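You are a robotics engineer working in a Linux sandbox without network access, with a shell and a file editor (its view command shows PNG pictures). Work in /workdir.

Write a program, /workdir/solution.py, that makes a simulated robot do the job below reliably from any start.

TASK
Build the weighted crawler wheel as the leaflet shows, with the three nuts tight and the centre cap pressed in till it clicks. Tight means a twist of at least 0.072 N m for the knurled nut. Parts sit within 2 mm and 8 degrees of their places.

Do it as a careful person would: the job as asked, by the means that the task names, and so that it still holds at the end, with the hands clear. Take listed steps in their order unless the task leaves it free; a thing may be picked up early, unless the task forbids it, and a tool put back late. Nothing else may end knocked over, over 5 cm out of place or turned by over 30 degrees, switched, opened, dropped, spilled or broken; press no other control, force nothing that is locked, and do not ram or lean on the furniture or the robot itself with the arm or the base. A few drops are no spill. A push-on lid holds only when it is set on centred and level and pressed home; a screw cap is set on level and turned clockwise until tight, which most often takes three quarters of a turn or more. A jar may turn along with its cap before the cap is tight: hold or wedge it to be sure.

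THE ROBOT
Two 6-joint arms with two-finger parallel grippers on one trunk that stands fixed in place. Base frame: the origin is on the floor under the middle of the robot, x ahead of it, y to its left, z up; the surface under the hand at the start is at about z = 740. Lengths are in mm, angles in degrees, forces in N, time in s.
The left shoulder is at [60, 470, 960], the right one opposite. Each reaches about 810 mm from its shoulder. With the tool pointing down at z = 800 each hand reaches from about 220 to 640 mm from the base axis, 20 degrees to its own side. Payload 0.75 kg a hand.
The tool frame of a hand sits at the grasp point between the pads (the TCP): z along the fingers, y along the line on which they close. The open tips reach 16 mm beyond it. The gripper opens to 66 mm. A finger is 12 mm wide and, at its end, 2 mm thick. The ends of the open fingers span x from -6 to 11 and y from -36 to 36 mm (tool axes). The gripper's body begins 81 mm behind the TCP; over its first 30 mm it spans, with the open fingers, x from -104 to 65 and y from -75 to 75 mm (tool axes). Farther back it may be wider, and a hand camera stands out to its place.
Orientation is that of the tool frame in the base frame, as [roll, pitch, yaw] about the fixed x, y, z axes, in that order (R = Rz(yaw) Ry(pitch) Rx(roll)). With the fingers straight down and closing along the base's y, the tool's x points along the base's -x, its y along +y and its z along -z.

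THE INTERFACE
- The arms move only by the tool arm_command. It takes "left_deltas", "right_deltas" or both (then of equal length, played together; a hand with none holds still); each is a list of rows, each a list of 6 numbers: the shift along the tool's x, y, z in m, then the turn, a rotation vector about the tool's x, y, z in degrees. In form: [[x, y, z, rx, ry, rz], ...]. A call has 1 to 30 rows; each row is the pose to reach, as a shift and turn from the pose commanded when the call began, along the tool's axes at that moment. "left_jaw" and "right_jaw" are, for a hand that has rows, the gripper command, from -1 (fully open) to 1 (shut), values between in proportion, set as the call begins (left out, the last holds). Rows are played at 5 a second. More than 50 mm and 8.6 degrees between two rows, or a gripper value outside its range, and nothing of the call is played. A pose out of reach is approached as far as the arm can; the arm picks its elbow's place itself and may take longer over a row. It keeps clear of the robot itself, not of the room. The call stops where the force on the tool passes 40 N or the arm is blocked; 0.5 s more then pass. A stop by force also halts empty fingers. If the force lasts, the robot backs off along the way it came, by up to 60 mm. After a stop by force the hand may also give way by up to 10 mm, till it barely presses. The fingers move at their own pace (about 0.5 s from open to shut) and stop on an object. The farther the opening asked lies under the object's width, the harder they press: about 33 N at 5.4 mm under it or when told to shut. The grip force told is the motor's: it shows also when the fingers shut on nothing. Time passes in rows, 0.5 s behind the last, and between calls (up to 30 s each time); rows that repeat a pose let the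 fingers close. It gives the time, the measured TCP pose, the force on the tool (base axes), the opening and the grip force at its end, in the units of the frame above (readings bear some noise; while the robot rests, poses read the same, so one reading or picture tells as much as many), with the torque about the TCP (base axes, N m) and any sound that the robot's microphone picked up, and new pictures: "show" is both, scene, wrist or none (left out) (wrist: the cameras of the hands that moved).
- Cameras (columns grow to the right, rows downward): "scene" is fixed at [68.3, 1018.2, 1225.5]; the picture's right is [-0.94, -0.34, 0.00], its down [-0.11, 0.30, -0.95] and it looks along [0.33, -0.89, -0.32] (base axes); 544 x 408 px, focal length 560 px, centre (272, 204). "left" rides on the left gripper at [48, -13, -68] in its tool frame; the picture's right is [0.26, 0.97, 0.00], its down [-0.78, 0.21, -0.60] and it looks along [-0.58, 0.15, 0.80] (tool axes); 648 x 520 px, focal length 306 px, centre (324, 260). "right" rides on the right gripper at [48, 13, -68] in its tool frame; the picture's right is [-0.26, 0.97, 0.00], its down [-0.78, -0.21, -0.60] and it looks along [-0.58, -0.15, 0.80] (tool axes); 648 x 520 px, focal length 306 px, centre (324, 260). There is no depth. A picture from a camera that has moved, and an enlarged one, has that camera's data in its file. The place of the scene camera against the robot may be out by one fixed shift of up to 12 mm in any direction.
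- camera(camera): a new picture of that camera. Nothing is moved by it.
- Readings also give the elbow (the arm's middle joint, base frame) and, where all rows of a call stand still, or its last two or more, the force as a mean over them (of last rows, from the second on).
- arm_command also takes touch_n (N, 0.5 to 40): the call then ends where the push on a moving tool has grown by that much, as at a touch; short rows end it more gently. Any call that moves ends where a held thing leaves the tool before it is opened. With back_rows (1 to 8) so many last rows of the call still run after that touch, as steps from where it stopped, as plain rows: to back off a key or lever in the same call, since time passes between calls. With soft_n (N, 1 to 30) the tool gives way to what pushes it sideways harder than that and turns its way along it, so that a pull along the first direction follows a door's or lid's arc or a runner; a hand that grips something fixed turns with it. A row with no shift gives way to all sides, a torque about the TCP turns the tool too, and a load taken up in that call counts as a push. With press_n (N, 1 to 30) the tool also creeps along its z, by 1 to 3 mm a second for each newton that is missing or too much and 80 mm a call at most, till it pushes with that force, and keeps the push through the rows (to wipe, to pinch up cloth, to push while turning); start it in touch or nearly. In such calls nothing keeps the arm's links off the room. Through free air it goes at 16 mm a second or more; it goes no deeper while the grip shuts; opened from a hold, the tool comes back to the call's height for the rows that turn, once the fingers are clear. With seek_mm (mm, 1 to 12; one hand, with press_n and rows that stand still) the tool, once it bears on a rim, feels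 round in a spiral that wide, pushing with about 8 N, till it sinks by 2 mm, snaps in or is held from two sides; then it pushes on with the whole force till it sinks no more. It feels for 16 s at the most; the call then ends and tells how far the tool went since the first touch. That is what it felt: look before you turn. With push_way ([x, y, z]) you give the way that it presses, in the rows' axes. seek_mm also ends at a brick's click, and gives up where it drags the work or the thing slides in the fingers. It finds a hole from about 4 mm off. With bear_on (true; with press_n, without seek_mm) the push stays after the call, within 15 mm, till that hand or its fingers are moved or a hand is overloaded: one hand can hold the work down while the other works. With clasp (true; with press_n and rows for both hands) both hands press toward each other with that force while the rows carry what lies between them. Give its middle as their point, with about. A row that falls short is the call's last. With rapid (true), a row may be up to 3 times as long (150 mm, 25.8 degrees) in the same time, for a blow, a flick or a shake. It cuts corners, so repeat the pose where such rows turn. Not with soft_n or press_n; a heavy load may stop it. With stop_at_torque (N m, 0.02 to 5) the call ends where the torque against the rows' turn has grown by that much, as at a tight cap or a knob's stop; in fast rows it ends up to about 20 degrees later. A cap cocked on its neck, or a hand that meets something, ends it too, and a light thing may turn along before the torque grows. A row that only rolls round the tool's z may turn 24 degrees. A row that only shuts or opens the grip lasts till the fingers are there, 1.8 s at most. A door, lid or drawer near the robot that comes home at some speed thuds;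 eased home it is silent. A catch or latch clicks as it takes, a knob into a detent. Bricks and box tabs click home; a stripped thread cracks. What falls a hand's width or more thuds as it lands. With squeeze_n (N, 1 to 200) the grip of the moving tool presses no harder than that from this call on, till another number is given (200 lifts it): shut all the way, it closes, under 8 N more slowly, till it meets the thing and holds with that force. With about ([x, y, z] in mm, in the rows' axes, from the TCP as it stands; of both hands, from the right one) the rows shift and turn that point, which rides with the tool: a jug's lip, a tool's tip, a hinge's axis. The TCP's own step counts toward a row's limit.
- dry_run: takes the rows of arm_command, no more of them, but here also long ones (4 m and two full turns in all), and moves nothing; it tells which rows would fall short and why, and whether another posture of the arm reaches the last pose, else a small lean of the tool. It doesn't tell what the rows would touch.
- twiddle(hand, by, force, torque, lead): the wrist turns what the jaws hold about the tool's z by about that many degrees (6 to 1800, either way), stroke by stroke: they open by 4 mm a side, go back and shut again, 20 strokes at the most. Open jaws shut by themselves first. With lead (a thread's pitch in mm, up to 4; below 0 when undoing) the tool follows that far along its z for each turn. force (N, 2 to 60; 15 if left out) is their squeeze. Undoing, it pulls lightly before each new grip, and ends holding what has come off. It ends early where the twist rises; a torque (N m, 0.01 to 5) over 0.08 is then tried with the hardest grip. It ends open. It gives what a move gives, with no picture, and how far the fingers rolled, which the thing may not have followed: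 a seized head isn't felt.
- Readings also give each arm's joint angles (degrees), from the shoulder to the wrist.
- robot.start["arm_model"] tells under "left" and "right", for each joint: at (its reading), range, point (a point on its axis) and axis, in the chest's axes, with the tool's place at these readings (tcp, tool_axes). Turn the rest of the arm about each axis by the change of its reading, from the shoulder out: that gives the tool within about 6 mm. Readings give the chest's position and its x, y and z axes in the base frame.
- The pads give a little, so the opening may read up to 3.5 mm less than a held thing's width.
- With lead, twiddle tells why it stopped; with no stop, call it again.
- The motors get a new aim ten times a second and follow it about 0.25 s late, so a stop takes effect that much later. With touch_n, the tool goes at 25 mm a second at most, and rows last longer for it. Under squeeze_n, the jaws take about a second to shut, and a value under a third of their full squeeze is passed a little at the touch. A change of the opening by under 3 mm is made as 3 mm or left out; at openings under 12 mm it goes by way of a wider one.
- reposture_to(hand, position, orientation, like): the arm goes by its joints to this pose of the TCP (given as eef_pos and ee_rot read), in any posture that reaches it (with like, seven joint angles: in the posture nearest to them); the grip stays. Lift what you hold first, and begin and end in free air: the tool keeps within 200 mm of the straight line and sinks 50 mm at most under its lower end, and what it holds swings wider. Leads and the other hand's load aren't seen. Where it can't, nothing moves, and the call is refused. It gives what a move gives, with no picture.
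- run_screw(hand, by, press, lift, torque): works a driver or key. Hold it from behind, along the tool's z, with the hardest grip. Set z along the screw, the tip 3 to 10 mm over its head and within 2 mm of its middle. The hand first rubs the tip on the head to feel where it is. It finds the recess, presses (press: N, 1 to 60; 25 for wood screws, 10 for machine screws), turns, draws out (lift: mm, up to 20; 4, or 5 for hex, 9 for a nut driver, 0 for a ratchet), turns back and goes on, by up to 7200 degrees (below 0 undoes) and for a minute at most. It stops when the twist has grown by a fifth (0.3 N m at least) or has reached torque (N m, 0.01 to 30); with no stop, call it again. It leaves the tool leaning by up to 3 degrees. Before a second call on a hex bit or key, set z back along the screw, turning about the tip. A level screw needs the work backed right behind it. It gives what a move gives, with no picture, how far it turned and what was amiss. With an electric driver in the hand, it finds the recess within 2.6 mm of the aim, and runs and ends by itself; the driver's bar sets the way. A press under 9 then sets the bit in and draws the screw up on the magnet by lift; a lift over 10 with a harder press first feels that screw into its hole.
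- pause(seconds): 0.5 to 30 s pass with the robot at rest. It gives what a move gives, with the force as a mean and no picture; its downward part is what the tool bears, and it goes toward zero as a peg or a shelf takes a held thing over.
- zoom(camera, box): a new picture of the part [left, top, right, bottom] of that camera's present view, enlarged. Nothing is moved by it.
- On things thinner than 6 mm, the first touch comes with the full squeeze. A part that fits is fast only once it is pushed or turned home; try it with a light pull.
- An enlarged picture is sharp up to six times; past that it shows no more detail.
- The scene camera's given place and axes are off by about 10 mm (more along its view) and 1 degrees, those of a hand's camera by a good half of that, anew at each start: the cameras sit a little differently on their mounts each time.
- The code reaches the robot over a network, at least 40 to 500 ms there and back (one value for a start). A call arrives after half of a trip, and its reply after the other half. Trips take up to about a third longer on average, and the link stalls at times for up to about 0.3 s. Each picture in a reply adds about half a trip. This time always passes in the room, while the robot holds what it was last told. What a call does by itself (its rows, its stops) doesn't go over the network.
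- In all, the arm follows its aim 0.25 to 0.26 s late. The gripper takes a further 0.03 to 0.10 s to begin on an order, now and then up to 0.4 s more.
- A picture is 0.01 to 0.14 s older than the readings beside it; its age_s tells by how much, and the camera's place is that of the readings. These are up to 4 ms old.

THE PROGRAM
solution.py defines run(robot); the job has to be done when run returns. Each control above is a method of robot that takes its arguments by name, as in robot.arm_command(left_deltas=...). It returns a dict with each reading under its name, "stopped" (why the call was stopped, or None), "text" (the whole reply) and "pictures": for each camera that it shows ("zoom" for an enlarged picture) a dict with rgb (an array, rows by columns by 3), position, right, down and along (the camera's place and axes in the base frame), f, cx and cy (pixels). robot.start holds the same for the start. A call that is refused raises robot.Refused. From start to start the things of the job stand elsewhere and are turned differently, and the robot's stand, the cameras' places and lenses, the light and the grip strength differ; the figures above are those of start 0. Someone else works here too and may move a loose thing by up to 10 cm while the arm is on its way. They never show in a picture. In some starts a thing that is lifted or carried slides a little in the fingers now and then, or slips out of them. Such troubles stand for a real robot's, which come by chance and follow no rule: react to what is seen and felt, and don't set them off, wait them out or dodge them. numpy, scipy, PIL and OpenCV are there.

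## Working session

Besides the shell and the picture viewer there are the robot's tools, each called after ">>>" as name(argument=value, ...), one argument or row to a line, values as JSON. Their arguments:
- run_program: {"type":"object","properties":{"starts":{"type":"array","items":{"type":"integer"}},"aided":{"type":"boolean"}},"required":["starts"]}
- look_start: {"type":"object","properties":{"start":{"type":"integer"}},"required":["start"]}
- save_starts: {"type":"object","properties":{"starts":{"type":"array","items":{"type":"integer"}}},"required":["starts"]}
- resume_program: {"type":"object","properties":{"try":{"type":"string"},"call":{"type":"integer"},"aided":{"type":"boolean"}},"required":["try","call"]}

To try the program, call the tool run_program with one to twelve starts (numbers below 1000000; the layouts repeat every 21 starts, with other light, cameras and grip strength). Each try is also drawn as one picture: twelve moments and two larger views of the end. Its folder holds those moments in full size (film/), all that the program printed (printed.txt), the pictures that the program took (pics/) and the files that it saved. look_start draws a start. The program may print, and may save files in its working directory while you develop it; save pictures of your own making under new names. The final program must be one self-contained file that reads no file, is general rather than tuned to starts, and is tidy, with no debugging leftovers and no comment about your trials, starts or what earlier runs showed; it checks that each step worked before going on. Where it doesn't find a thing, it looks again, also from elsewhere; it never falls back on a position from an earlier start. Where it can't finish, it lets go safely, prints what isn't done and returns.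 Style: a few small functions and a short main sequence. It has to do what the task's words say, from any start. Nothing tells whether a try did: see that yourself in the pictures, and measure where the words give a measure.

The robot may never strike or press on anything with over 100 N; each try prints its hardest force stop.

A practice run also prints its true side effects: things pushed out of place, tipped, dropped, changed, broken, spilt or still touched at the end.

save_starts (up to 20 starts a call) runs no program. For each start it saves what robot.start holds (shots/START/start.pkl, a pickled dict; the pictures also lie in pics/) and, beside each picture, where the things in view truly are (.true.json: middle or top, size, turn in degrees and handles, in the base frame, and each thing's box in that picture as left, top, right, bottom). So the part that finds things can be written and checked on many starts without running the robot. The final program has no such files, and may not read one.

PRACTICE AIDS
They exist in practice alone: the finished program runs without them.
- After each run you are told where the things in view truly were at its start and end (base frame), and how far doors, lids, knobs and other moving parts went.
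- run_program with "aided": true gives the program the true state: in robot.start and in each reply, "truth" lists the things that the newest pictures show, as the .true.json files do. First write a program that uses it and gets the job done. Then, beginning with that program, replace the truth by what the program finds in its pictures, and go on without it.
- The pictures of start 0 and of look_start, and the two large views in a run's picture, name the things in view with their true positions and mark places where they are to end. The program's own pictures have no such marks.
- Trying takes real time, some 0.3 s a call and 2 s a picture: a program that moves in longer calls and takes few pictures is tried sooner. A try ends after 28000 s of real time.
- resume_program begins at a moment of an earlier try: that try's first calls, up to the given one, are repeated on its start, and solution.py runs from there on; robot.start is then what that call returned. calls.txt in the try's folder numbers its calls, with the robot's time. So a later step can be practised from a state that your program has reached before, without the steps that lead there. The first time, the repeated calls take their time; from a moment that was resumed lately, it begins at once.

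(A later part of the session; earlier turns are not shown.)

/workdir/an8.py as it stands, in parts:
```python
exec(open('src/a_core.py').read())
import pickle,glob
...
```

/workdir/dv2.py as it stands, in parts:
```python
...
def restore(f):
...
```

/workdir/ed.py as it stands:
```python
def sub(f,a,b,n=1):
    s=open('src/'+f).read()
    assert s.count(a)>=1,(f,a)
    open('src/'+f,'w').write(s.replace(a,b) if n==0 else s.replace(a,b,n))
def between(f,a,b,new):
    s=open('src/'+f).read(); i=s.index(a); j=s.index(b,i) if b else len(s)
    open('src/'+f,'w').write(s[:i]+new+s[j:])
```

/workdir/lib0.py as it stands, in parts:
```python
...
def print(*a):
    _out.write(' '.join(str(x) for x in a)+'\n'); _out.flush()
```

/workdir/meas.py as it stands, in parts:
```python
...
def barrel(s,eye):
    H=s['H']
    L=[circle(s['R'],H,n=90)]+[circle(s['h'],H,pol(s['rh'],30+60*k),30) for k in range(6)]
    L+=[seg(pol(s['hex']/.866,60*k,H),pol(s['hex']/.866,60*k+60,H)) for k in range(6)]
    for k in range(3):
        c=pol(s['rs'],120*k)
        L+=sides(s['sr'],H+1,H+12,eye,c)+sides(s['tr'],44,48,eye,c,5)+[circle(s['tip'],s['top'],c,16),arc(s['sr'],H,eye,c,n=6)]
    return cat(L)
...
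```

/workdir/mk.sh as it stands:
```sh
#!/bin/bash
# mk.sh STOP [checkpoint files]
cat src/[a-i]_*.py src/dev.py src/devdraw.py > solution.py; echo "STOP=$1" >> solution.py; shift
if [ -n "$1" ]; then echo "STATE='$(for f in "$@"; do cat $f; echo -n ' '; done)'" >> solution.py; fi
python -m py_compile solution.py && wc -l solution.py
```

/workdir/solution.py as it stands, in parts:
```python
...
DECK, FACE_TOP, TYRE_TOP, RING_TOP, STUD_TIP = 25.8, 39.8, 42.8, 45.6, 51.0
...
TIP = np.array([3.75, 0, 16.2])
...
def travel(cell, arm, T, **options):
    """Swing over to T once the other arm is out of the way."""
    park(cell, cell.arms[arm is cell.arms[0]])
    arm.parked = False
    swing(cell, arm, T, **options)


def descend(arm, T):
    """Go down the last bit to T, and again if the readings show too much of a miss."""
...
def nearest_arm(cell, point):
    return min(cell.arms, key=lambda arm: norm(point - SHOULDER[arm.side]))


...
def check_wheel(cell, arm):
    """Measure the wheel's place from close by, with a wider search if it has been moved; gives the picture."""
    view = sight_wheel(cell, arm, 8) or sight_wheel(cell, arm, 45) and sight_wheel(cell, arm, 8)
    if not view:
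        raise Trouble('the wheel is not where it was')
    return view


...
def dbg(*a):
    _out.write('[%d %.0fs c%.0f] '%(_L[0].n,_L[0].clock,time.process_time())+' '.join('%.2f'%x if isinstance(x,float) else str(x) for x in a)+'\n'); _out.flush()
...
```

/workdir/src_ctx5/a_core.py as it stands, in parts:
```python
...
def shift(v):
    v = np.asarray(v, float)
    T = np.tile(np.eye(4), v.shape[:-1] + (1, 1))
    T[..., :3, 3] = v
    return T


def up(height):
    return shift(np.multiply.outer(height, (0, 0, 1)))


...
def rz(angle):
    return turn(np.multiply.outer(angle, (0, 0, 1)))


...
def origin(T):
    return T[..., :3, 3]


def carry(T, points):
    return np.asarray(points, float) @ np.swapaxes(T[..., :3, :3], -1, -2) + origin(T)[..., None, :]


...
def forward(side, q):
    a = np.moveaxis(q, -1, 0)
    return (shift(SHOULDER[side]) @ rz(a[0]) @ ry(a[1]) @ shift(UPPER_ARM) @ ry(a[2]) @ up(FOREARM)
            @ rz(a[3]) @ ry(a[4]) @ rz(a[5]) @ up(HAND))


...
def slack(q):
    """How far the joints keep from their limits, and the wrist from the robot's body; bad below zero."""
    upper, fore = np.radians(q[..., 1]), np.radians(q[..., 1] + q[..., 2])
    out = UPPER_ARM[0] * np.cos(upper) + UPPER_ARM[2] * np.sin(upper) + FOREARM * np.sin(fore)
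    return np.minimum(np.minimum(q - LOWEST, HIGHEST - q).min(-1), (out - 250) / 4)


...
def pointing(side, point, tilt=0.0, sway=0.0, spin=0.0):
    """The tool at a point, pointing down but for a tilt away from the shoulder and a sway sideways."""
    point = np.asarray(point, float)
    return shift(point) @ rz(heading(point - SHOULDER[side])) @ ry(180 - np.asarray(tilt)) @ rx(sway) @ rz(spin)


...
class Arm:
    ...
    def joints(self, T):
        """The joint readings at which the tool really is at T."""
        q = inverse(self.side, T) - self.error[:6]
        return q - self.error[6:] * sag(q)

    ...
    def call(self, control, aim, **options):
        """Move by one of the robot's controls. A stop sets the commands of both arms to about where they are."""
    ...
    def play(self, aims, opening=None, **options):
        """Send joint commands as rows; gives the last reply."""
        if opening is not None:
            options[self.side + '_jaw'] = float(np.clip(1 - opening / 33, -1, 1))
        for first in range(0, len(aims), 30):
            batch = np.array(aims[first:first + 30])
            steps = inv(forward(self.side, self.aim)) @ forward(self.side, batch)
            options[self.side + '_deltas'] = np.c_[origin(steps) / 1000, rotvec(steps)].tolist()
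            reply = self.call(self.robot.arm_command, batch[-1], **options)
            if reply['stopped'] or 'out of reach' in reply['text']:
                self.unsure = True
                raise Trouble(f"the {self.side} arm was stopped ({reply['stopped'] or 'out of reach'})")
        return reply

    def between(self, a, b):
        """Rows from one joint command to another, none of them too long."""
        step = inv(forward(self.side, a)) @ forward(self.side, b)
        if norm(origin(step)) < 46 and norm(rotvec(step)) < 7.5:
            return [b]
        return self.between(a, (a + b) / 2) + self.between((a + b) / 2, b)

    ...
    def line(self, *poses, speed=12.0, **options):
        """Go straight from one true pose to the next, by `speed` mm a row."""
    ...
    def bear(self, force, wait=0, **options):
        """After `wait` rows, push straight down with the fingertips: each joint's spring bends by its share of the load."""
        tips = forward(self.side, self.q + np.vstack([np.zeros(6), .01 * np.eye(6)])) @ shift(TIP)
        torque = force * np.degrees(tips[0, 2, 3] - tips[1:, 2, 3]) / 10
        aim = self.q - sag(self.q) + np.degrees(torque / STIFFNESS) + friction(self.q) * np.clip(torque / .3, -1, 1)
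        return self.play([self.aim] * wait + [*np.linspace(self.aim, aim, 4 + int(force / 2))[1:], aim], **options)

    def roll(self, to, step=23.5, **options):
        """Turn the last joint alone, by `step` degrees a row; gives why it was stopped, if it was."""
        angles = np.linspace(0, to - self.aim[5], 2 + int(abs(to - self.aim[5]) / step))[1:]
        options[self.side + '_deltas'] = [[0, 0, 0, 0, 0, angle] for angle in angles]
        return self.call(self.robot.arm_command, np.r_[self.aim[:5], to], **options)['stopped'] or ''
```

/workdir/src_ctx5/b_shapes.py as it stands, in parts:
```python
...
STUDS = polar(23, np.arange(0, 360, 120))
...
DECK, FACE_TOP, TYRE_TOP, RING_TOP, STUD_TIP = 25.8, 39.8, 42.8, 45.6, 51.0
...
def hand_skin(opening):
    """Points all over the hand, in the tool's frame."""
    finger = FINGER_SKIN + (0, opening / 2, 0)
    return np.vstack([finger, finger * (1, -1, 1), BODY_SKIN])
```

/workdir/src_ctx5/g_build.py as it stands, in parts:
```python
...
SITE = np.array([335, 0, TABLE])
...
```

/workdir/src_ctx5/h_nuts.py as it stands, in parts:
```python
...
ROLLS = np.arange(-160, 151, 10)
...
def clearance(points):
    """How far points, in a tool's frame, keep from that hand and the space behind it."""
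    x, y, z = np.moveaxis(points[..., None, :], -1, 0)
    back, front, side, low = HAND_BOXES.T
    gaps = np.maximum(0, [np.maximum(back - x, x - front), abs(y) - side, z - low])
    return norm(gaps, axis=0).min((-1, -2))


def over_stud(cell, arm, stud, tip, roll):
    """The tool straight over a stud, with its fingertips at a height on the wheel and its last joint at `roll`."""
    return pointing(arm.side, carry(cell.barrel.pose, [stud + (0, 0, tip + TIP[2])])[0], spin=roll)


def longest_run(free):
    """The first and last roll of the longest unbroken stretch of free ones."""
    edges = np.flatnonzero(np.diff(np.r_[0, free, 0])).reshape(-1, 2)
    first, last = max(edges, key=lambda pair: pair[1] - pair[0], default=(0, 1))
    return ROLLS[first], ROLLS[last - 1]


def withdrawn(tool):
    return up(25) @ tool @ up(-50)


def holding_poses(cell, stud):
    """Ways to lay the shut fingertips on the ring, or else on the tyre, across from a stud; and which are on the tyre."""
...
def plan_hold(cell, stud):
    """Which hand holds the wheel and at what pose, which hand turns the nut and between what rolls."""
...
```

```bash
cd /workdir && for s in 105 107 108 113 117; do echo == $s; grep -E '^\[' runs/030_start$s/dbg.txt | grep -E "stroke|confirm|tight |hold " | sed -E 's/stopped in row ([0-9]+) \((left|right) hand\): /r\1 /; s/ c[0-9]+\]/]/' | awk '{ if ($3=="stroke" && $0 !~ /r[0-9]/) {n++; last=$0} else { if (n) print "   ("n" strokes) last:", last; n=0; print } }' | cut -c1-150; done
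```

```text
== 105
[385 846s] hold -137.16 45 128.42 right -160 0 [  42.3    43.57  112.62  120.74   59.01 -160.94] 72.00 -87.34 r 24.01
   (5 strokes) last: [414 938s]    stroke -0.40 10.90 [-1.92  5.9  -0.69]  [320.36 -16.27 789.72]
[424 970s]    tight False True
[424 970s] !!!! TROUBLE a nut is not tight yet Traceback (most recent call last):
[426 974s] hold -134.69 39 132.28 right -160 0 [  41.45   44.83  110.26  116.64   59.69 -159.02] 72.00 -84.80 r 23.99
   (8 strokes) last: [466 1100s]    stroke -0.67 10.90 [-0.33  3.73 -0.18]  [322.35 -14.41 790.08]
[470 1110s]    stroke -77.26 11.20 [ 0.95  3.94 -1.79] r8 the torque grew by the amount  [322.44 -14.19 790.5 ]
[476 1125s]    confirm -73.19 11.20 [ 1.15  3.75 -1.91] r4 the torque grew by the amount 
[487 1151s]    tight True True
[510 1211s] hold -11.28 76 114.48 right -160 150 [  34.02   54.27   85.16   81.5    74.16 -139.66] 72.00 -60.45 r 39.04
   (4 strokes) last: [533 1301s]    stroke 149.77 11.20 [-9.82  6.14 -4.15]  [346.33 -21.   786.26]
[543 1332s]    tight False True
[543 1332s] !!!! TROUBLE a nut is not tight yet Traceback (most recent call last):
[545 1337s] hold -11.39 62 120.83 right -160 -10 [  36.22   64.09   62.52   71.08   85.94 -129.13] 72.00 -45.96 r 23.99
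   (6 strokes) last: [578 1439s]    stroke -10.45 0.00 [-8.3   0.98 -4.88]  [349.55   1.37 790.69]
[588 1469s]    tight False True
[588 1469s] !!!! TROUBLE a nut is not tight yet Traceback (most recent call last):
[590 1475s] hold -30.57 101 319.42 right -160 150 [  36.68   61.1    69.29   74.4    81.21 -131.66] 72.00 -50.34 r 23.98
[603 1522s]    stroke -9.27 10.90 [-0.14  1.74 -1.57] r14 the torque grew by the amount [345.46   4.39 791.  ]
[609 1537s]    confirm -7.56 11.20 [-0.24  1.64 -1.68] r4 the torque grew by the amount 
[619 1562s]    tight True True
[640 1612s] hold 89.13 119 314.71 left -160 150 [-34.59  48.39  98.6  -90.52  67.15 143.3 ] 72.00 68.50 r 23.99
   (6 strokes) last: [674 1738s]    stroke 149.57 10.90 [-1.33  2.45 -1.74]  [338.89  40.87 789.78]
[678 1749s]    stroke -80.48 0.00 [ 4.82 -2.52 -3.56] r7 the held thing left the tool; [339.21  40.65 790.01]
[688 1774s]    tight False True
[688 1774s] !!!! TROUBLE a nut is not tight yet Traceback (most recent call last):
[692 1792s] hold 80.72 113 316.35 left -160 150 [-34.67  48.91  97.88 -88.07  68.68 143.11] 72.00 65.58 r 24.04
[708 1848s]    stroke 21.09 11.20 [-0.43 -0.08  0.36] r16 the torque grew by the amoun [332.12  41.91 790.01]
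[713 1862s]    confirm 34.70 11.20 [-0.93  0.02  0.25] r10 the torque grew by the amoun
[725 1892s]    tight True True
== 107
[405 855s] hold -136.21 45 134.05 right -160 10 [  45.47   42.37  116.12  129.9    57.77 -161.41] 72.00 -92.26 r 23.98
   (5 strokes) last: [432 939s]    stroke 9.54 0.00 [-8.43 -1.67 -4.03]  [314.99 -16.52 784.61]
[446 984s]    tight False False
[446 984s] !!!! TROUBLE a nut is not tight yet Traceback (most recent call last):
[449 994s] hold -130.20 55 157.16 right -160 10 [  45.33   42.92  114.35  131.91   56.28 -161.  ] 72.00 -94.80 r 24.04
   (5 strokes) last: [479 1088s]    stroke 9.79 7.00 [7.5  5.37 0.52]  [333.19 -11.17 789.17]
[487 1113s]    tight False True
[487 1113s] !!!! TROUBLE a nut is not tight yet Traceback (most recent call last):
[489 1118s] hold -143.19 32 139.55 right -160 10 [  44.81   43.57  112.49  128.71   56.18 -159.15] 72.00 -92.97 r 24.01
   (3 strokes) last: [509 1181s]    stroke 9.50 11.10 [ 0.73  2.07 -0.19]  [333.67  -7.81 789.04]
[513 1194s]    stroke -42.70 11.10 [3.41 1.56 0.03] r11 the torque grew by the amount [333.75  -7.78 789.57]
[519 1211s]    confirm -22.70 11.80 [ 2.29  0.97 -0.29] 
[529 1236s]    tight False True
[529 1236s] !!!! TROUBLE a nut is not tight yet Traceback (most recent call last):
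[531 1242s] hold -144.88 31 135.73 right -160 10 [  45.71   43.4   113.06  131.78   55.65 -160.34] 72.00 -94.69 r 24.01
[544 1284s]    stroke -125.11 11.10 [-0.43  0.26 -1.57] r4 the torque grew by the amount  [335.04  -4.83 789.77]
[550 1301s]    confirm -103.66 10.70 [-2.56 -1.45 -1.98] 
[560 1324s]    tight False True
[560 1324s] !!!! TROUBLE a nut is not tight yet Traceback (most recent call last):
[563 1333s] hold -145.59 32 135.24 right -160 10 [  45.89   43.36  113.06  132.49   55.44 -160.52] 72.00 -95.16 r 24.03
[576 1375s]    stroke -127.66 11.50 [ 0.37  1.81 -0.49] r4 the torque grew by the amount  [335.62  -4.75 789.86]
[581 1386s]    confirm -125.98 11.50 [ 0.55  1.71 -0.6 ] r3 the torque grew by the amount 
[591 1408s]    tight True True
[613 1459s] hold -25.16 70 119.81 right -160 150 [  34.24   55.51   81.94   79.98   74.81 -133.89] 72.00 -59.68 r 39.01
   (6 strokes) last: [644 1568s]    stroke 149.39 11.10 [ 6.39  2.93 -0.27]  [357.23 -21.96 785.51]
[654 1598s]    tight False True
[654 1598s] !!!! TROUBLE a nut is not tight yet Traceback (most recent call last):
[656 1604s] hold -31.88 72 147.22 right 0 150 [  35.84   54.32   84.3    86.66   68.91 -134.45] 72.00 -66.80 r 23.99
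   (1 strokes) last: [668 1642s]    stroke 149.34 11.10 [ 0.58 -0.17  0.28]  [369.99  -5.22 789.88]
[672 1653s]    stroke 98.96 11.10 [ 0.41  0.14 -0.13] r10 the torque grew by the amount [369.48  -5.41 790.3 ]
[678 1669s]    confirm 115.59 11.10 [ 1.21  0.75 -0.34] r12 the torque grew by the amount
[688 1693s]    tight True True
[709 1737s] hold 90.46 96 308.97 left -160 150 [ -36.9    43.5   112.03 -119.41   59.58  162.34] 72.00 89.33 r 24.01
   (6 strokes) last: [742 1856s]    stroke 149.65 11.10 [-2.33  3.28  0.06]  [353.37  41.1  787.95]
[746 1869s]    stroke 36.18 11.10 [-3.34  2.27 -1.16] r18 the torque grew by the amoun [353.26  40.89 788.36]
[751 1880s]    confirm 38.21 11.10 [-3.25  2.37 -1.26] r4 the torque grew by the amount
[762 1907s]    tight True True
== 108
[392 767s] hold 110.94 81 303.68 left -160 150 [ -44.03   43.52  114.46 -120.88   57.72  163.23] 72.00 91.17 r 23.96
   (4 strokes) last: [417 863s]    stroke 149.48 10.50 [ 2.67  7.02 -0.92]  [332.41  24.95 790.07]
[427 892s]    tight False True
[427 892s] !!!! TROUBLE a nut is not tight yet Traceback (most recent call last):
[431 907s] hold 115.48 73 267.62 left -160 150 [ -45.5    42.82  116.73 -127.3    57.24  166.09] 72.00 94.95 r 24.04
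   (2 strokes) last: [447 964s]    stroke 149.84 11.80 [-1.52  1.34 -1.19]  [330.02  23.16 790.08]
[451 982s]    stroke 144.35 0.00 [-5.33  6.61 -0.85] r26 the torque grew by the amoun [330.4   23.29 790.42]
[462 1011s]    tight False True
[462 1011s] !!!! TROUBLE a nut is not tight yet Traceback (most recent call last):
[464 1016s] hold 113.50 70 291.77 left -160 150 [ -44.83   43.54  114.67 -123.9    57.06  164.17] 72.00 93.09 r 23.98
[477 1058s]    stroke -132.82 0.00 [ 3.09 -2.4  -3.25] r3 the held thing left the tool; [335.    21.48 790.38]
[487 1080s]    tight False True
[487 1080s] !!!! TROUBLE a nut is not tight yet Traceback (most recent call last):
[489 1085s] hold 105.88 96 308.92 left -160 150 [ -42.54   45.07  109.58 -111.5    58.52  158.1 ] 72.00 85.34 r 24.01
[502 1128s]    stroke -121.07 0.00 [ 1.94 -1.95 -1.42] r4 the held thing left the tool; [333.26  17.65 790.5 ]
[512 1148s]    tight False True
[512 1148s] !!!! TROUBLE a nut is not tight yet Traceback (most recent call last):
[515 1156s] hold 98.61 108 311.16 left -160 150 [ -40.88   46.98  104.22 -100.88   61.07  152.69] 72.00 78.11 r 24.03
[528 1198s]    stroke -85.88 0.00 [ 6.14 -5.44 -3.86] r7 the held thing left the tool; [331.58  15.14 790.38]
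[538 1220s]    tight False True
[538 1220s] !!!! TROUBLE a nut is not tight yet Traceback (most recent call last):
[540 1225s] hold 96.03 114 312.96 left -160 150 [-40.31  47.87 101.83 -97.05  62.28 150.6 ] 72.00 75.39 r 24.00
[552 1266s]    stroke -68.70 0.00 [ 5.41 -7.85 -3.22] r9 the held thing left the tool; [331.82  14.95 790.72]
[562 1288s]    tight False True
[562 1288s] !!!! TROUBLE a nut is not tight yet Traceback (most recent call last):
== 113
[406 864s] hold -17.83 77 133.00 right 20 150 [  36.52   60.25   71.34   75.2    77.52 -130.16] 72.00 -52.17 r 24.01
   (16 strokes) last: [477 1041s]    stroke 149.17 11.00 [-2.42  1.08 -0.54]  [351.08  -5.52 789.09]
[481 1053s]    stroke 146.97 11.20 [-3.41  2.29 -0.94] r11 the torque grew by the amount [350.99  -4.89 789.62]
[487 1066s]    confirm 147.73 11.20 [-3.2   2.39 -1.04] r3 the torque grew by the amount 
[497 1090s]    tight True True
[520 1139s] hold 99.51 82 310.02 left -160 150 [ -36.52   45.43  107.91 -105.35   62.84  158.65] 72.00 79.29 r 23.96
   (4 strokes) last: [545 1236s]    stroke 149.35 11.00 [-0.15  6.45  0.9 ]  [336.46  34.75 789.17]
[555 1266s]    tight False True
[555 1266s] !!!! TROUBLE a nut is not tight yet Traceback (most recent call last):
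[559 1284s] hold 100.35 82 309.37 left -160 150 [ -36.2    45.21  108.32 -105.63   62.82  158.89] 72.00 79.80 r 24.04
   (2 strokes) last: [576 1348s]    stroke 149.13 11.20 [ 0.26 -2.74 -3.88]  [335.03  36.01 788.92]
[580 1363s]    stroke 98.88 11.20 [ 2.89 -6.24 -2.19] r23 the torque grew by the amoun [335.12  35.89 789.24]
[591 1392s]    tight False True
[591 1392s] !!!! TROUBLE a nut is not tight yet Traceback (most recent call last):
[595 1408s] hold 98.97 89 309.99 left -160 150 [ -36.32   45.82  106.75 -103.89   63.13  157.65] 72.00 78.36 r 24.03
[608 1450s]    stroke -138.34 11.50 [-0.06  0.3   0.28] r3 the torque grew by the amount [336.19  32.57 789.46]
[614 1463s]    confirm -138.17 11.50 [0.03 0.4  0.16] r3 the torque grew by the amount
[624 1485s]    tight True True
[645 1536s] hold -141.70 29 126.87 right -160 0 [  46.16   43.13  115.12  129.84   54.76 -162.41] 72.00 -92.01 r 23.99
   (13 strokes) last: [704 1708s]    stroke -0.70 11.00 [-1.48  5.13 -2.11]  [317.16 -10.61 788.61]
[708 1720s]    stroke -49.88 11.30 [-0.29  4.42 -1.1 ] r12 the torque grew by the amount [317.11 -10.51 789.14]
[713 1732s]    confirm -43.78 11.30 [ 0.31  4.02 -1.29] r6 the torque grew by the amount 
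[723 1756s]    tight True True
== 117
[395 754s] hold -113.41 82 305.65 right -160 150 [  41.62   43.02  114.46  128.74   58.27 -161.07] 72.00 -92.73 r 24.02
   (6 strokes) last: [426 862s]    stroke 149.90 11.00 [ 3.93  1.13 -2.85]  [335.47 -19.65 786.87]
[430 876s]    stroke 68.92 11.10 [ 4.7   1.72 -1.18] r20 the torque grew by the amount [335.14 -19.21 787.31]
[436 888s]    confirm 71.33 11.10 [ 4.97  1.52 -1.44] r4 the torque grew by the amount 
[447 915s]    tight True True
[468 960s] hold 0.54 54 122.34 left -160 -10 [-35.99  58.94  69.64 -71.66  76.24 111.09] 68.00 51.56 r 23.98
   (14 strokes) last: [533 1130s]    stroke -10.58 11.00 [-1.96  1.05 -2.61]  [362.23  13.57 789.72]
[537 1140s]    stroke -81.84 11.20 [-2.91  2.43 -2.18] r8 the torque grew by the amount [361.79  13.94 790.34]
[542 1150s]    confirm -77.36 11.20 [-2.72  2.26 -2.27] r5 the torque grew by the amount
[552 1170s]    tight True True
[574 1220s] hold 117.96 62 285.97 left -160 150 [ -44.19   41.72  118.62 -135.94   55.19  164.44] 72.00 97.81 r 23.96
   (6 strokes) last: [607 1336s]    stroke 149.49 11.00 [ 0.43  3.83 -1.03]  [337.35  32.95 789.07]
[611 1350s]    stroke 70.43 0.00 [-3.26  3.85 -4.15] r20 the held thing left the tool [337.45  33.25 789.4 ]
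[622 1378s]    tight False True
[622 1378s] !!!! TROUBLE a nut is not tight yet Traceback (most recent call last):
[626 1393s] hold 128.46 45 135.87 left 0 150 [ -41.29   42.46  115.93 -127.01   55.84  160.73] 72.00 93.28 r 24.02
[637 1425s]    stroke 58.04 11.00 [-1.14  0.5  -1.34] r6 the torque grew by the amount [341.62  37.47 789.52]
[642 1435s]    confirm 62.01 11.10 [-1.57  0.61 -1.42] r4 the torque grew by the amount
[652 1456s]    tight True True
```

```bash
cd /workdir && f(){ grep -E '^\[' runs/030_start$1/dbg.txt | awk -F'[][ ]' -v a=$2 -v b=$3 '$2>=a && $2<=b' | grep -E "stroke|lifted|wheel|hold|descend|press" | sed -E 's/ [0-9]+s c[0-9]+\]/]/' | cut -c1-130; }; f 105 385 424; echo; f 105 510 543; echo; f 108 392 427; echo; f 108 464 512
```

```text
[385] hold -137.16 45 128.42 right -160 0 [  42.3    43.57  112.62  120.74   59.01 -160.94] 72.00 -87.34 r 24.01
[388]    press 5 9.10 [321.89 -15.94 790.21]
[389]    press 9 12.60 [321.26 -16.   790.27]
[390]    press 12 13.70 [321.29 -15.89 790.18]
[391]    press 15 19.30 [320.88 -15.99 790.09]
[394]    wheel 8 0.72 [333.27   3.43 741.19] 0.82 [-0.4  -1.78  0.36] [-0.25  0.7   0.18]
[395]       descend [ 0.09  1.85 -1.02]
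[396]       descend [-0.38 -1.06  0.79]
[398]    stroke -0.39 10.90 [0.33 1.59 0.24]  [320.47 -16.38 789.8 ]
[399]    lifted [-0.18  3.32 -0.42]
[402]    stroke -0.70 11.80 [-0.96  1.11  0.46]  [319.74 -15.87 789.92]
[403]    lifted [-1.26  2.   -0.3 ]
[406]    stroke -0.32 10.90 [-1.41  5.   -1.28]  [320.26 -16.07 789.82]
[407]    lifted [-2.33  6.8   1.36]
[410]    stroke -0.57 11.50 [-1.58  3.28  4.43]  [319.97 -15.87 789.82]
[411]    lifted [-1.09  3.01 -0.23]
[414]    stroke -0.40 10.90 [-1.92  5.9  -0.69]  [320.36 -16.27 789.72]
[422]    wheel 8 0.68 [333.73   5.36 741.18] 0.19 [ 0.46  1.93 -0.01] [ 0.26 -0.69  1.88]
[424]    wheel 8 0.67 [333.47   7.57 740.28] 0.33 [-0.27  2.21 -0.9 ] [0.52 0.06 0.94]

[510] hold -11.28 76 114.48 right -160 150 [  34.02   54.27   85.16   81.5    74.16 -139.66] 72.00 -60.45 r 39.04
[513]    press 5 10.80 [350.5  -25.25 786.98]
[514]    press 9 13.60 [350.6  -25.03 786.92]
[515]    press 12 18.40 [351.32 -25.13 786.72]
[518]    wheel 8 0.69 [332.05   6.03 741.23] 0.57 [ 1.27 -1.55  0.59] [0.58 0.11 0.64]
[519]       descend [-0.41  0.81  0.38]
[521]    stroke 149.45 11.20 [-1.3   1.87 -1.69]  [350.9  -23.72 786.74]
[522]    lifted [-1.1   1.68 -1.23]
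[525]    stroke 149.56 11.20 [-2.31  2.68 -3.21]  [350.46 -23.42 786.56]
[526]    lifted [-2.51  3.07 -1.52]
[529]    stroke 149.06 11.20 [-4.42  3.86 -3.29]  [349.31 -22.55 786.47]
[530]    lifted [-3.6   2.46 -0.94]
[533]    stroke 149.77 11.20 [-9.82  6.14 -4.15]  [346.33 -21.   786.26]
[543]    wheel 8 0.66 [328.56   6.48 740.83] 0.80 [-3.49  0.45 -0.4 ] [-0.48 -0.1  -0.91]

[392] hold 110.94 81 303.68 left -160 150 [ -44.03   43.52  114.46 -120.88   57.72  163.23] 72.00 91.17 r 23.96
[396]    press 5 7.70 [331.37  23.18 790.17]
[397]    press 9 12.80 [331.81  23.37 790.05]
[398]    press 12 15.60 [331.63  23.46 789.98]
[402]    wheel 8 0.71 [332.14   1.3  740.  ] 0.64 [0.66 2.04 0.12] [ 0.89  0.63 -0.54]
[403]       descend [-0.12  1.23  0.5 ]
[405]    stroke 149.58 10.80 [-0.02  2.3  -0.3 ]  [331.44  24.38 790.27]
[406]    lifted [-0.04  1.93 -0.74]
[409]    stroke 149.54 11.20 [ 0.66  3.71 -1.33]  [332.15  24.82 790.06]
[410]    lifted [ 0.36  4.53 -0.73]
[413]    stroke 149.66 11.20 [ 1.27  4.62 -1.73]  [332.37  24.92 790.09]
[414]    lifted [1.67 7.63 0.6 ]
[417]    stroke 149.48 10.50 [ 2.67  7.02 -0.92]  [332.41  24.95 790.07]
[427]    wheel 8 0.70 [334.79   2.81 740.21] 0.18 [2.66 1.51 0.21] [-0.21 -0.55  4.88]

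[464]    wheel 30 0.73 [334.89  -3.2  739.2 ] 0.28 [ 0.16 -1.72 -0.63] [-0.18  0.06  0.17]
[464] hold 113.50 70 291.77 left -160 150 [ -44.83   43.54  114.67 -123.9    57.06  164.17] 72.00 93.09 r 23.98
[468]    press 5 8.00 [333.96  21.09 790.34]
[469]    press 9 13.90 [334.5   21.29 790.23]
[470]    press 12 17.40 [334.94  21.35 790.26]
[474]    wheel 8 0.71 [334.59  -0.9  740.22] 0.49 [-0.3   2.31  1.02] [ 0.36  0.26 -0.58]
[475]       descend [ 1.16  0.09 -0.32]
[477]    stroke -132.82 0.00 [ 3.09 -2.4  -3.25] stopped in row 3 (right hand): the held thing left the tool; [335.    21.48 790.3
[487]    wheel 8 0.72 [330.41  -4.07 739.43] 0.45 [-4.18 -3.18 -0.79] [ 0.06 -0.08 -7.28]
[489]    wheel 30 0.71 [330.25  -6.16 739.79] 0.32 [-0.16 -2.09  0.35] [-0.11 -0.09  0.25]
[489] hold 105.88 96 308.92 left -160 150 [ -42.54   45.07  109.58 -111.5    58.52  158.1 ] 72.00 85.34 r 24.01
[493]    press 5 7.90 [332.43  17.32 790.34]
[494]    press 9 11.50 [333.05  17.5  790.34]
[495]    press 12 15.00 [333.79  17.25 790.08]
[499]    wheel 8 0.65 [331.74  -4.13 740.31] 0.31 [1.48 2.03 0.52] [ 0.14 -0.24  0.07]
[500]       descend [-0.78  0.37  0.81]
[502]    stroke -121.07 0.00 [ 1.94 -1.95 -1.42] stopped in row 4 (right hand): the held thing left the tool; [333.26  17.65 790.5
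[512]    wheel 8 0.72 [326.82  -6.   739.48] 0.37 [-4.92 -1.87 -0.82] [-0.18  0.34 -7.73]
```

```bash
cd /workdir && f(){ grep -E '^\[' runs/030_start$1/dbg.txt | awk -F'[][ ]' -v a=$2 -v b=$3 '$2>=a && $2<=b' | grep -E "stroke|confirm|wheel|hold|  sits|tight" | sed -E 's/ [0-9]+s c[0-9]+\]/]/' | cut -c1-150; }; f 118 430 711;  grep -h "heard" runs/030_start*/dbg.txt | sed -E 's/.*(heard[^]]*).*/\1/' | sort | uniq -c | sort -rn | head
```

```text
[432]    wheel 8 0.69 [332.29   3.28 740.45] 0.31 [-1.05  0.31 -2.18] [-0.09  0.67 -1.46]
[436]    stroke -0.20 11.80 [ 0.28  1.62 -1.94]  [321.76 -19.49 791.97]
[440]    stroke -0.12 11.10 [ 0.81  0.52 -1.17]  [321.34 -19.63 792.07]
[444]    stroke -0.20 11.10 [ 1.67  2.53 -0.14]  [321.34 -19.51 791.98]
[448]    stroke -0.14 11.80 [ 2.59  0.84 -1.77]  [321.56 -19.4  792.07]
[452]    stroke -0.19 10.90 [ 2.87  2.35 -1.94]  [321.66 -19.53 791.95]
[456]    stroke -0.31 11.80 [3.49 1.34 0.53]  [321.66 -19.53 791.95]
[460]    stroke -0.15 10.90 [ 4.08  1.55 -1.16]  [321.77 -19.53 791.95]
[464]    stroke -0.07 11.80 [ 4.38  1.05 -2.55]  [321.74 -19.49 791.97]
[468]    stroke -0.36 10.90 [ 4.98  1.26 -1.15]  [321.77 -19.63 791.95]
[472]    stroke 0.01 11.80 [ 5.59  0.56 -1.77]  [321.74 -19.59 791.98]
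[476]    stroke -0.20 11.10 [ 5.86  1.55 -0.12]  [321.77 -19.63 791.95]
[484]    wheel 8 0.68 [336.74   4.25 740.53] 0.22 [4.45 0.96 0.07] [-0.11 -0.18 -6.4 ]
[484]    sits knurled nut 0.90 0.34 740.53 0.22 T [355.0, 19.0, 792.0] d1 tilt 0 yaw -81.0
[484]    tight False True
[484] !!!! TROUBLE a nut is not tight yet Traceback (most recent call last):
[487]    wheel 30 0.73 [337.98   4.37 738.78] 0.40 [ 1.24  0.12 -1.75] [ 0.21  0.27 -0.05]
[487] hold -140.86 30 126.06 right -160 0 [  41.05   43.21  113.88  130.51   59.25 -156.48] 72.00 -90.17 r 24.01
[496]    wheel 8 0.70 [336.85   4.61 740.46] 0.24 [-1.13  0.24  1.68] [ 0.15 -0.24  0.03]
[501]    stroke -0.20 11.80 [ 0.23  1.54 -1.42]  [326.72 -15.64 791.97]
[505]    stroke -0.37 10.90 [ 0.85  0.95 -1.58]  [326.73 -15.64 792.06]
[509]    stroke 0.14 11.30 [ 1.34  0.95 -2.25]  [326.73 -15.64 792.06]
[513]    stroke -99.26 11.10 [ 1.47 -0.76  0.32] stopped in row 6 (left hand): the torque grew by the amount  [326.68 -15.61 792.58]
[518]    confirm -86.93 11.30 [ 0.38 -1.47  0.02] stopped in row 10 (left hand): the torque grew by the amount
[528]    wheel 8 0.69 [338.78   4.24 741.19] 0.26 [ 1.93 -0.37  0.73] [ 0.01 -0.33 -3.43]
[528]    sits knurled nut 0.94 0.43 741.19 0.26 T [358.0, 18.0, 791.0] d2 tilt 0 yaw 157.0
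[528]    tight True True
[554]    wheel 8 0.69 [338.52   4.55 741.35] 0.12 [-0.27  0.31  0.16] [-0.22  0.28  1.27]
[562]    wheel 8 0.69 [338.02   4.81 741.34] 0.66 [-0.5   0.26 -0.01] [0.54 0.32 0.73]
[562]    sits knurled nut 0.89 0.07 741.34 0.66 T [317.0, 14.0, 795.0] d2 tilt 0 yaw 119.0
[563] hold -22.27 101 265.12 right -160 150 [  33.47   66.18   56.67   73.83   91.44 -120.65] 72.00 -42.41 r 23.95
[570]    wheel 8 0.68 [337.84   4.92 740.29] 0.86 [-0.18  0.11 -1.05] [ 0.3  -0.11  0.08]
[573]    stroke 149.68 10.90 [ 1.55  0.58 -1.26]  [355.43  -9.12 792.33]
[577]    stroke 149.80 11.10 [ 3.07 -0.4  -0.89]  [355.41  -9.01 792.33]
[581]    stroke 149.78 11.10 [ 3.97 -0.7  -0.87]  [355.41  -9.01 792.33]
[585]    stroke 149.84 11.10 [ 5.06 -1.09 -1.17]  [355.52  -9.   792.33]
[589]    stroke -31.07 11.10 [ 3.14  0.19 -1.92] stopped in row 13 (left hand): the torque grew by the amount [353.67  -8.21 791.95]
[594]    confirm -26.64 10.90 [ 3.33  0.39 -1.92] stopped in row 5 (left hand): the torque grew by the amount 
[605]    wheel 8 0.69 [341.68   2.69 740.44] 0.60 [ 3.84 -2.23  0.15] [-0.3   0.02 -0.37]
[605]    sits knurled nut 0.81 0.66 740.44 0.60 T [321.0, 12.0, 793.0] d2 tilt 0 yaw 172.0
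[605]    tight True True
[619]    wheel 8 0.73 [342.13   2.85 741.15] 0.38 [0.45 0.16 0.71] [-0.64  0.    0.15]
[629]    wheel 8 0.68 [340.87   2.26 739.57] 0.51 [-1.26 -0.59 -1.58] [ 0.48  0.03 -3.4 ]
[629]    sits knurled nut 0.89 0.30 739.57 0.51 T [342.0, -22.0, 795.0] d1 tilt 0 yaw -14.0
[630] hold 94.20 117 312.23 left -160 150 [ -38.02   46.13  104.83 -103.63   60.87  151.41] 72.00 78.54 r 24.03
[640]    wheel 8 0.72 [341.44   1.64 741.8 ] 0.36 [ 0.57 -0.62  2.23] [-0.06 -0.17 -0.41]
[643]    stroke 149.73 11.80 [-0.19  0.12 -0.77]  [340.67  25.31 790.63]
[647]    stroke 149.86 11.80 [-0.55  0.85  1.27]  [340.53  25.31 790.63]
[651]    stroke 149.81 10.90 [-0.65  3.22 -1.3 ]  [340.47  25.3  790.75]
[655]    stroke 149.58 10.90 [-0.81  2.68 -2.34]  [340.43  25.4  790.66]
[659]    stroke 149.58 10.90 [-1.13  3.01 -3.1 ]  [340.43  25.4  790.66]
[663]    stroke 149.64 10.90 [-0.98  4.82  0.99]  [340.43  25.3  790.76]
[667]    stroke 125.00 0.00 [-7.03  9.54 -2.72] stopped in row 26 (right hand): the torque grew by the amoun [340.42  25.4  791.16]
[678]    wheel 8 0.75 [341.37   0.36 741.42] 0.36 [-0.07 -1.28 -0.39] [ 0.04 -0.11 -1.96]
[678]    sits knurled nut 0.86 0.10 741.42 0.36 T [342.0, -23.0, 791.0] d1 tilt 0 yaw 35.0
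[678]    tight False True
[678] !!!! TROUBLE a nut is not tight yet Traceback (most recent call last):
[682]    wheel 30 0.75 [341.11   1.65 739.47] 0.45 [-0.26  1.29 -1.95] [-0.39  0.37  0.73]
[682] hold 92.55 115 312.18 left -160 150 [ -37.58   46.8   103.07 -100.94   61.71  149.93] 72.00 76.70 r 24.00
[692]    wheel 8 0.70 [341.25   0.81 741.63] 0.42 [ 0.14 -0.84  2.16] [ 0.3  -0.11  0.05]
[695]    stroke -66.48 11.30 [-4.36  2.18 -1.75] stopped in row 10 (right hand): the torque grew by the amoun [342.99  23.69 791.06]
[701]    confirm -65.60 11.30 [-4.47  2.4  -1.73] stopped in row 3 (right hand): the torque grew by the amount
[711]    wheel 8 0.75 [340.5   -0.12 741.48] 0.31 [-0.76 -0.93 -0.15] [ 0.01 -0.18 -4.31]
[711]    sits knurled nut 0.73 0.25 741.48 0.31 T [340.0, -23.0, 791.0] d2 tilt 0 yaw 20.0
[711]    tight True True
      4 heard: snap'
```

```bash
cd /workdir && ls runs/030_start118/ck_* | tail -7; cat > q13.py <<'E'
exec(open('dv2.py').read())
c=restore('runs/030_start118/ck_*_s16.txt')
stud=STUDS[1]
holder,hold,arm,first,last=plan_hold(c,stud)
print(holder.side,holder.joints(hold),first,last)
turning=inv(over_stud(c,arm,stud,RING_TOP,ROLLS))
P=carry(turning@hold,hand_skin(0))
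print(np.c_[ROLLS,clearance(P)].round().T)
k=13; d=np.array([clearance(p[None]) for p in P[k]]); j=np.argsort(d)[:4]; print(d[j],hand_skin(0)[j],P[k][j])
E
python q13.py; grep -E '^\[(58[5-9]|59[0-4]) ' runs/030_start118/dbg.txt | cut -c1-200; ls runs/030_start118/film
```

```text
runs/030_start118/ck_0403_s13.txt
runs/030_start118/ck_0424_s14.txt
runs/030_start118/ck_0529_s15.txt
runs/030_start118/ck_0563_s16.txt
runs/030_start118/ck_0606_s17.txt
runs/030_start118/ck_0630_s18.txt
runs/030_start118/ck_0712_s19.txt
right [  33.47   66.18   56.67   73.83   91.44 -120.65] -160 150
[[-160. -150. -140. -130. -120. -110. -100.  -90.  -80.  -70.  -60.  -50.  -40.  -30.  -20.  -10.    0.   10.   20.   30.   40.   50.   60.   70.   80.   90.  100.  110.  120.  130.  140.  150.]
 [  16.   14.   14.   16.   17.   17.   15.   14.   16.   19.   23.   17.   14.   14.   18.   16.   15.   16.   17.   15.   14.   16.   17.   17.   15.   14.   14.   18.   22.   26.   28.   29.]]
[14.39 17.86 19.58 20.16] [[-106.   17. -103.]
 [-106.    0. -103.]
 [ -89.   17. -103.]
 [-106.   34. -103.]] [[-120.39  -34.31 -129.17]
 [-123.86  -17.66 -129.17]
 [-125.53  -35.38 -113.  ]
 [-116.92  -50.95 -129.17]]
[585 1222s c46]    stroke 149.84 11.10 [ 5.06 -1.09 -1.17]  [355.52  -9.   792.33]
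[586 1224s c46]    lifted [ 6.07 -1.69 -0.86]
[589 1233s c46]    # arm_command stopped in row 13 (left hand): the torque grew by the amount asked; the commanded pose is now the measured one ['stopped in row 13 (left hand): the torque grew by the 
[589 1233s c46]    stroke -31.07 11.10 [ 3.14  0.19 -1.92] stopped in row 13 (left hand): the torque grew by the amount [353.67  -8.21 791.95]
[590 1235s c46]    press 5 6.50 [353.41  -7.86 791.77]
[591 1237s c46]    press 9 11.10 [353.15  -7.62 791.51]
[592 1240s c46]    press 12 14.10 [352.92  -6.81 791.46]
[594 1243s c46]    # arm_command stopped in row 5 (left hand): the torque grew by the amount asked; the commanded pose is now the measured one ['stopped in row 5 (left hand): the torque grew by the am
[594 1243s c46]    confirm -26.64 10.90 [ 3.33  0.39 -1.92] stopped in row 5 (left hand): the torque grew by the amount 
00_0s.png
01_55s.png
02_92s.png
03_152s.png
04_251s.png
05_391s.png
06_540s.png
07_741s.png
08_918s.png
09_1132s.png
10_1327s.png
11_1600s.png
```

```bash
cd /workdir && cat > q13.py <<'E'
exec(open('dv2.py').read())
c=restore('runs/030_start118/ck_*_s16.txt')
stud=STUDS[0]
for yaw in range(0,181,15):
    c.barrel.pose=shift(SITE)@rz(yaw)
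    tools,on_tyre=holding_poses(c,stud); out=[]
    for need in (12,20,26):
      best={0:(0,),1:(0,)}
      for holder,turner in (c.arms,c.arms[::-1]):
        q=holder.joints(tools); fit=(slack(q)>0)&(slack(holder.joints(withdrawn(tools)))>0)
        turning=inv(over_stud(c,turner,stud,RING_TOP,ROLLS))
        for tool,t,s in zip(tools[fit],on_tyre[fit],slack(q[fit])):
            room=clearance(carry(turning@tool,hand_skin(0))); a,b=longest_run(room>need)
            best[int(t)]=max(best[int(t)],(int(b-a),round(s),holder.side[0],int(a)))
      out.append(f'{need}: ring {best[0]} tyre {best[1]}')
    print(yaw,' | '.join(out))
E
python q13.py
```

```text
0 12: ring (0, 29, 'r', -160) tyre (150, 18, 'r', -160) | 20: ring (0, 29, 'r', -160) tyre (70, 15, 'r', -160) | 26: ring (0, 29, 'r', -160) tyre (20, 24, 'l', 110)
15 12: ring (50, 14, 'r', -140) tyre (180, 0, 'r', -160) | 20: ring (20, 7, 'r', -110) tyre (170, 0, 'r', -160) | 26: ring (0, 30, 'r', -160) tyre (40, 20, 'r', -140)
30 12: ring (160, 14, 'r', -160) tyre (170, 5, 'r', -160) | 20: ring (40, 14, 'r', -130) tyre (170, 2, 'r', -160) | 26: ring (10, 14, 'r', -110) tyre (80, 22, 'r', -160)
45 12: ring (170, 3, 'r', -160) tyre (200, 3, 'r', -160) | 20: ring (60, 15, 'r', -150) tyre (160, 7, 'r', -160) | 26: ring (30, 15, 'r', -130) tyre (80, 1, 'r', -160)
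60 12: ring (170, 3, 'r', -160) tyre (310, 24, 'r', -160) | 20: ring (60, 22, 'r', -160) tyre (160, 5, 'r', -160) | 26: ring (40, 16, 'r', -150) tyre (70, 2, 'r', -160)
75 12: ring (310, 17, 'r', -160) tyre (310, 23, 'r', -160) | 20: ring (70, 1, 'r', -160) tyre (160, 1, 'r', -160) | 26: ring (50, 15, 'r', -160) tyre (50, 4, 'r', -160)
90 12: ring (310, 20, 'r', -160) tyre (310, 17, 'r', -160) | 20: ring (50, 25, 'r', -160) tyre (160, 3, 'r', -160) | 26: ring (40, 22, 'r', -160) tyre (80, 25, 'r', -160)
105 12: ring (310, 20, 'r', -160) tyre (310, 9, 'r', -160) | 20: ring (50, 8, 'r', -160) tyre (160, 7, 'r', -160) | 26: ring (30, 25, 'r', -160) tyre (70, 25, 'r', -160)
120 12: ring (310, 21, 'r', -160) tyre (310, 24, 'r', -160) | 20: ring (30, 24, 'r', -160) tyre (160, 4, 'r', -160) | 26: ring (10, 25, 'r', -160) tyre (70, 6, 'r', -160)
135 12: ring (310, 15, 'r', -160) tyre (310, 24, 'r', -160) | 20: ring (30, 12, 'r', 120) tyre (150, 6, 'r', -160) | 26: ring (20, 2, 'r', 130) tyre (60, 9, 'r', -160)
150 12: ring (310, 7, 'r', -160) tyre (310, 23, 'r', -160) | 20: ring (40, 9, 'r', 110) tyre (140, 23, 'r', -160) | 26: ring (30, 1, 'r', 120) tyre (40, 24, 'r', -160)
165 12: ring (160, 6, 'r', -10) tyre (310, 17, 'r', -160) | 20: ring (50, 1, 'r', 100) tyre (150, 8, 'l', -160) | 26: ring (30, 5, 'r', 120) tyre (40, 9, 'l', -160)
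180 12: ring (160, 2, 'l', -160) tyre (180, 8, 'r', -30) | 20: ring (50, 5, 'l', -160) tyre (150, 0, 'l', -160) | 26: ring (30, 0, 'r', 110) tyre (50, 10, 'l', -160)
```

```bash
cd /workdir
python - <<'E'
exec(open('ed.py').read())
sub('a_core.py','''            if reply['stopped'] or 'out of reach' in reply['text']:''','''            if reply['stopped'] and 'torque' not in reply['stopped'] or 'out of reach' in reply['text']:''')
between('a_core.py','    def roll(self','','''    def roll(self, to):
        """Turn the last joint alone."""
        angles = np.linspace(0, to - self.aim[5], 2 + int(abs(to - self.aim[5]) / 23.5))[1:]
        rows = {self.side + '_deltas': [[0, 0, 0, 0, 0, angle] for angle in angles]}
        self.call(self.robot.arm_command, np.r_[self.aim[:5], to], **rows)

    def wind(self, by, step=8.3, **options):
        """Turn about the middle of the pads, which the waist and the wrist keep in place; tells whether it was stopped."""
        def moved(aims):
            return origin((forward(self.side, aims) - forward(self.side, self.aim)) @ shift(TIP))[:, :2]

        aims = self.aim + np.outer(np.arange(step, by, step), np.eye(6)[5])
        aims[:, (0, 4)] -= moved(aims) @ inv(moved(self.aim + np.eye(6)[[0, 4]]))
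        return bool(self.play(aims, **options)['stopped'])
''')
E
cp src/h_nuts.py h_nuts_old.py
cat > exp1.py <<'E'

def over_stud(cell, arm, stud, tip, roll):
    return pointing(arm.side, carry(cell.barrel.pose, [stud + (0, 0, tip)])[0], spin=roll) @ shift(-TIP)

def wheel_truth():
    L=_L[0].truth or []
    return [(t['name'][:7],t['centre'],t.get('yaw')) for t in L if t['name']=='wheel barrel' or t['name']=='knurled nut' and t['centre'][2]>785]

def stroke(cell, arm, stud, first, by, force, twist, step=8.3):
    check_wheel(cell, arm); dbg('TRUTH', wheel_truth())
    tool = over_stud(cell, arm, stud, RING_TOP + 5.5, first)
    descend(arm, tool)
    r = arm.bear(force, wait=4, opening=0)
    start = arm.q[5]; dbg('   shut', arm.opening, origin((arm.pose - tool) @ shift(TIP)), r[arm.side + '_ft_force'])
    try:
        stopped = arm.wind(by, step, stop_at_torque=twist)
    except Trouble as t:
        stopped = False; dbg('!!', t)
    turned = arm.q[5] - start
    dbg('STROKE', force, twist, stopped, turned, arm.opening, origin((arm.pose - tool) @ shift(TIP)), arm.robot.last[arm.side + '_ft_force'], arm.robot.last[arm.side + '_moment'])
    arm.line(*[arm.pose] * 3, up(12) @ arm.pose, opening=24)
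    arm.roll(first)
    return stopped, turned

def tighten(cell, stud):
    arm = nearest_arm(cell, carry(cell.barrel.pose, [stud])[0]); first = -125
    travel(cell, arm, over_stud(cell, arm, stud, STUD_TIP + 14, first), opening=24)
    for k in range(12):
        stopped, turned = stroke(cell, arm, stud, first, 250, 6, .12)
        if stopped or k > 9: break
    for force, twist in ((6,.12),(6,.16),(6,.22),(3,.12),(3,.16),(10,.22),(10,.3)):
        stroke(cell, arm, stud, first, 31, force, twist, 2)
    check_wheel(cell, arm); dbg('TRUTH', wheel_truth())
E
ls runs/030_start105/ck_*s14* runs/030_start108/ck_*s14*; ./mk.sh 15 runs/030_start105/ck_*s14.txt runs/030_start108/ck_*s14.txt; cat exp1.py >> solution.py; python -m py_compile solution.py; tail -2 runs/030_start105/calls.txt; grep -E "^ *(385|392) " runs/030_start10[58]/calls.txt
```

```text
runs/030_start105/ck_0385_s14.txt
runs/030_start108/ck_0392_s14.txt
1623 solution.py
760 1978.0 s pause
761 1982.3 s arm_command
runs/030_start105/calls.txt:385 845.8 s pause
runs/030_start105/calls.txt:392 872.6 s arm_command
runs/030_start108/calls.txt:385 757.9 s arm_command
runs/030_start108/calls.txt:392 767.3 s pause
```

>>> resume_program(
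  try="030_start105",
  call=385,
  aided=true,
)

```text
start 105: the program ran to its end; ended at 1197 s after 122 calls; force stops 0; side effects: none; picture: runs/031_start105/film.png
truly, at the start (base frame, mm): wheel barrel middle [568.0, -83.0, 765.0], turned -81.0 degrees; brass slug middle [506.0, 118.0, 762.0], turned -89.0 degrees; brass slug middle [533.0, -192.0, 755.0], turned 91.0 degrees; brass slug middle [550.0, 63.0, 762.0], turned 147.0 degrees; brass slug middle [514.0, -154.0, 755.0], turned 52.0 degrees; brass slug middle [584.0, 31.0, 762.0], turned 30.0 degrees; brass slug middle [477.0, -70.0, 755.0], turned -99.0 degrees; hex hub middle [600.0, 144.0, 760.0], turned 173.0 degrees; spoked face middle [466.0, 282.0, 747.0], turned -108.0 degrees; crawler tyre middle [590.0, -288.0, 768.0], turned -86.0 degrees; bead ring middle [464.0, -288.0, 757.0], turned -92.0 degrees; knurled nut middle [436.0, -503.0, 745.0], turned 152.0 degrees; knurled nut middle [316.0, -277.0, 745.0], turned 169.0 degrees; knurled nut middle [279.0, -330.0, 745.0], turned -46.0 degrees; centre cap middle [437.0, -445.0, 755.0], turned 78.0 degrees; wheel weight board middle [536.0, 108.0, 747.0], turned -89.0 degrees
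truly, at the end (base frame, mm): wheel barrel middle [325.0, 34.0, 765.0], turned -129.0 degrees; brass slug middle [331.0, 17.0, 759.0], turned 154.0 degrees; brass slug middle [313.0, 21.0, 759.0], turned 30.0 degrees; brass slug middle [342.0, 31.0, 759.0], turned 88.0 degrees; brass slug middle [307.0, 37.0, 759.0], turned -81.0 degrees; brass slug middle [319.0, 50.0, 759.0], turned -88.0 degrees; brass slug middle [336.0, 47.0, 759.0], turned 177.0 degrees; hex hub middle [325.0, 34.0, 757.0], turned 51.0 degrees; spoked face middle [325.0, 34.0, 773.0], turned 110.0 degrees; crawler tyre middle [325.0, 34.0, 762.0], turned -171.0 degrees; bead ring middle [325.0, 34.0, 783.0], turned -130.0 degrees; knurled nut middle [436.0, -503.0, 745.0], turned 152.0 degrees; knurled nut middle [342.0, 19.0, 791.0], turned -113.0 degrees; knurled nut middle [279.0, -330.0, 745.0], turned -46.0 degrees; centre cap middle [439.0, -443.0, 755.0], turned 51.0 degrees; wheel tyre board middle [530.0, -345.0, 747.0], turned -92.0 degrees
The wheel is built.
```

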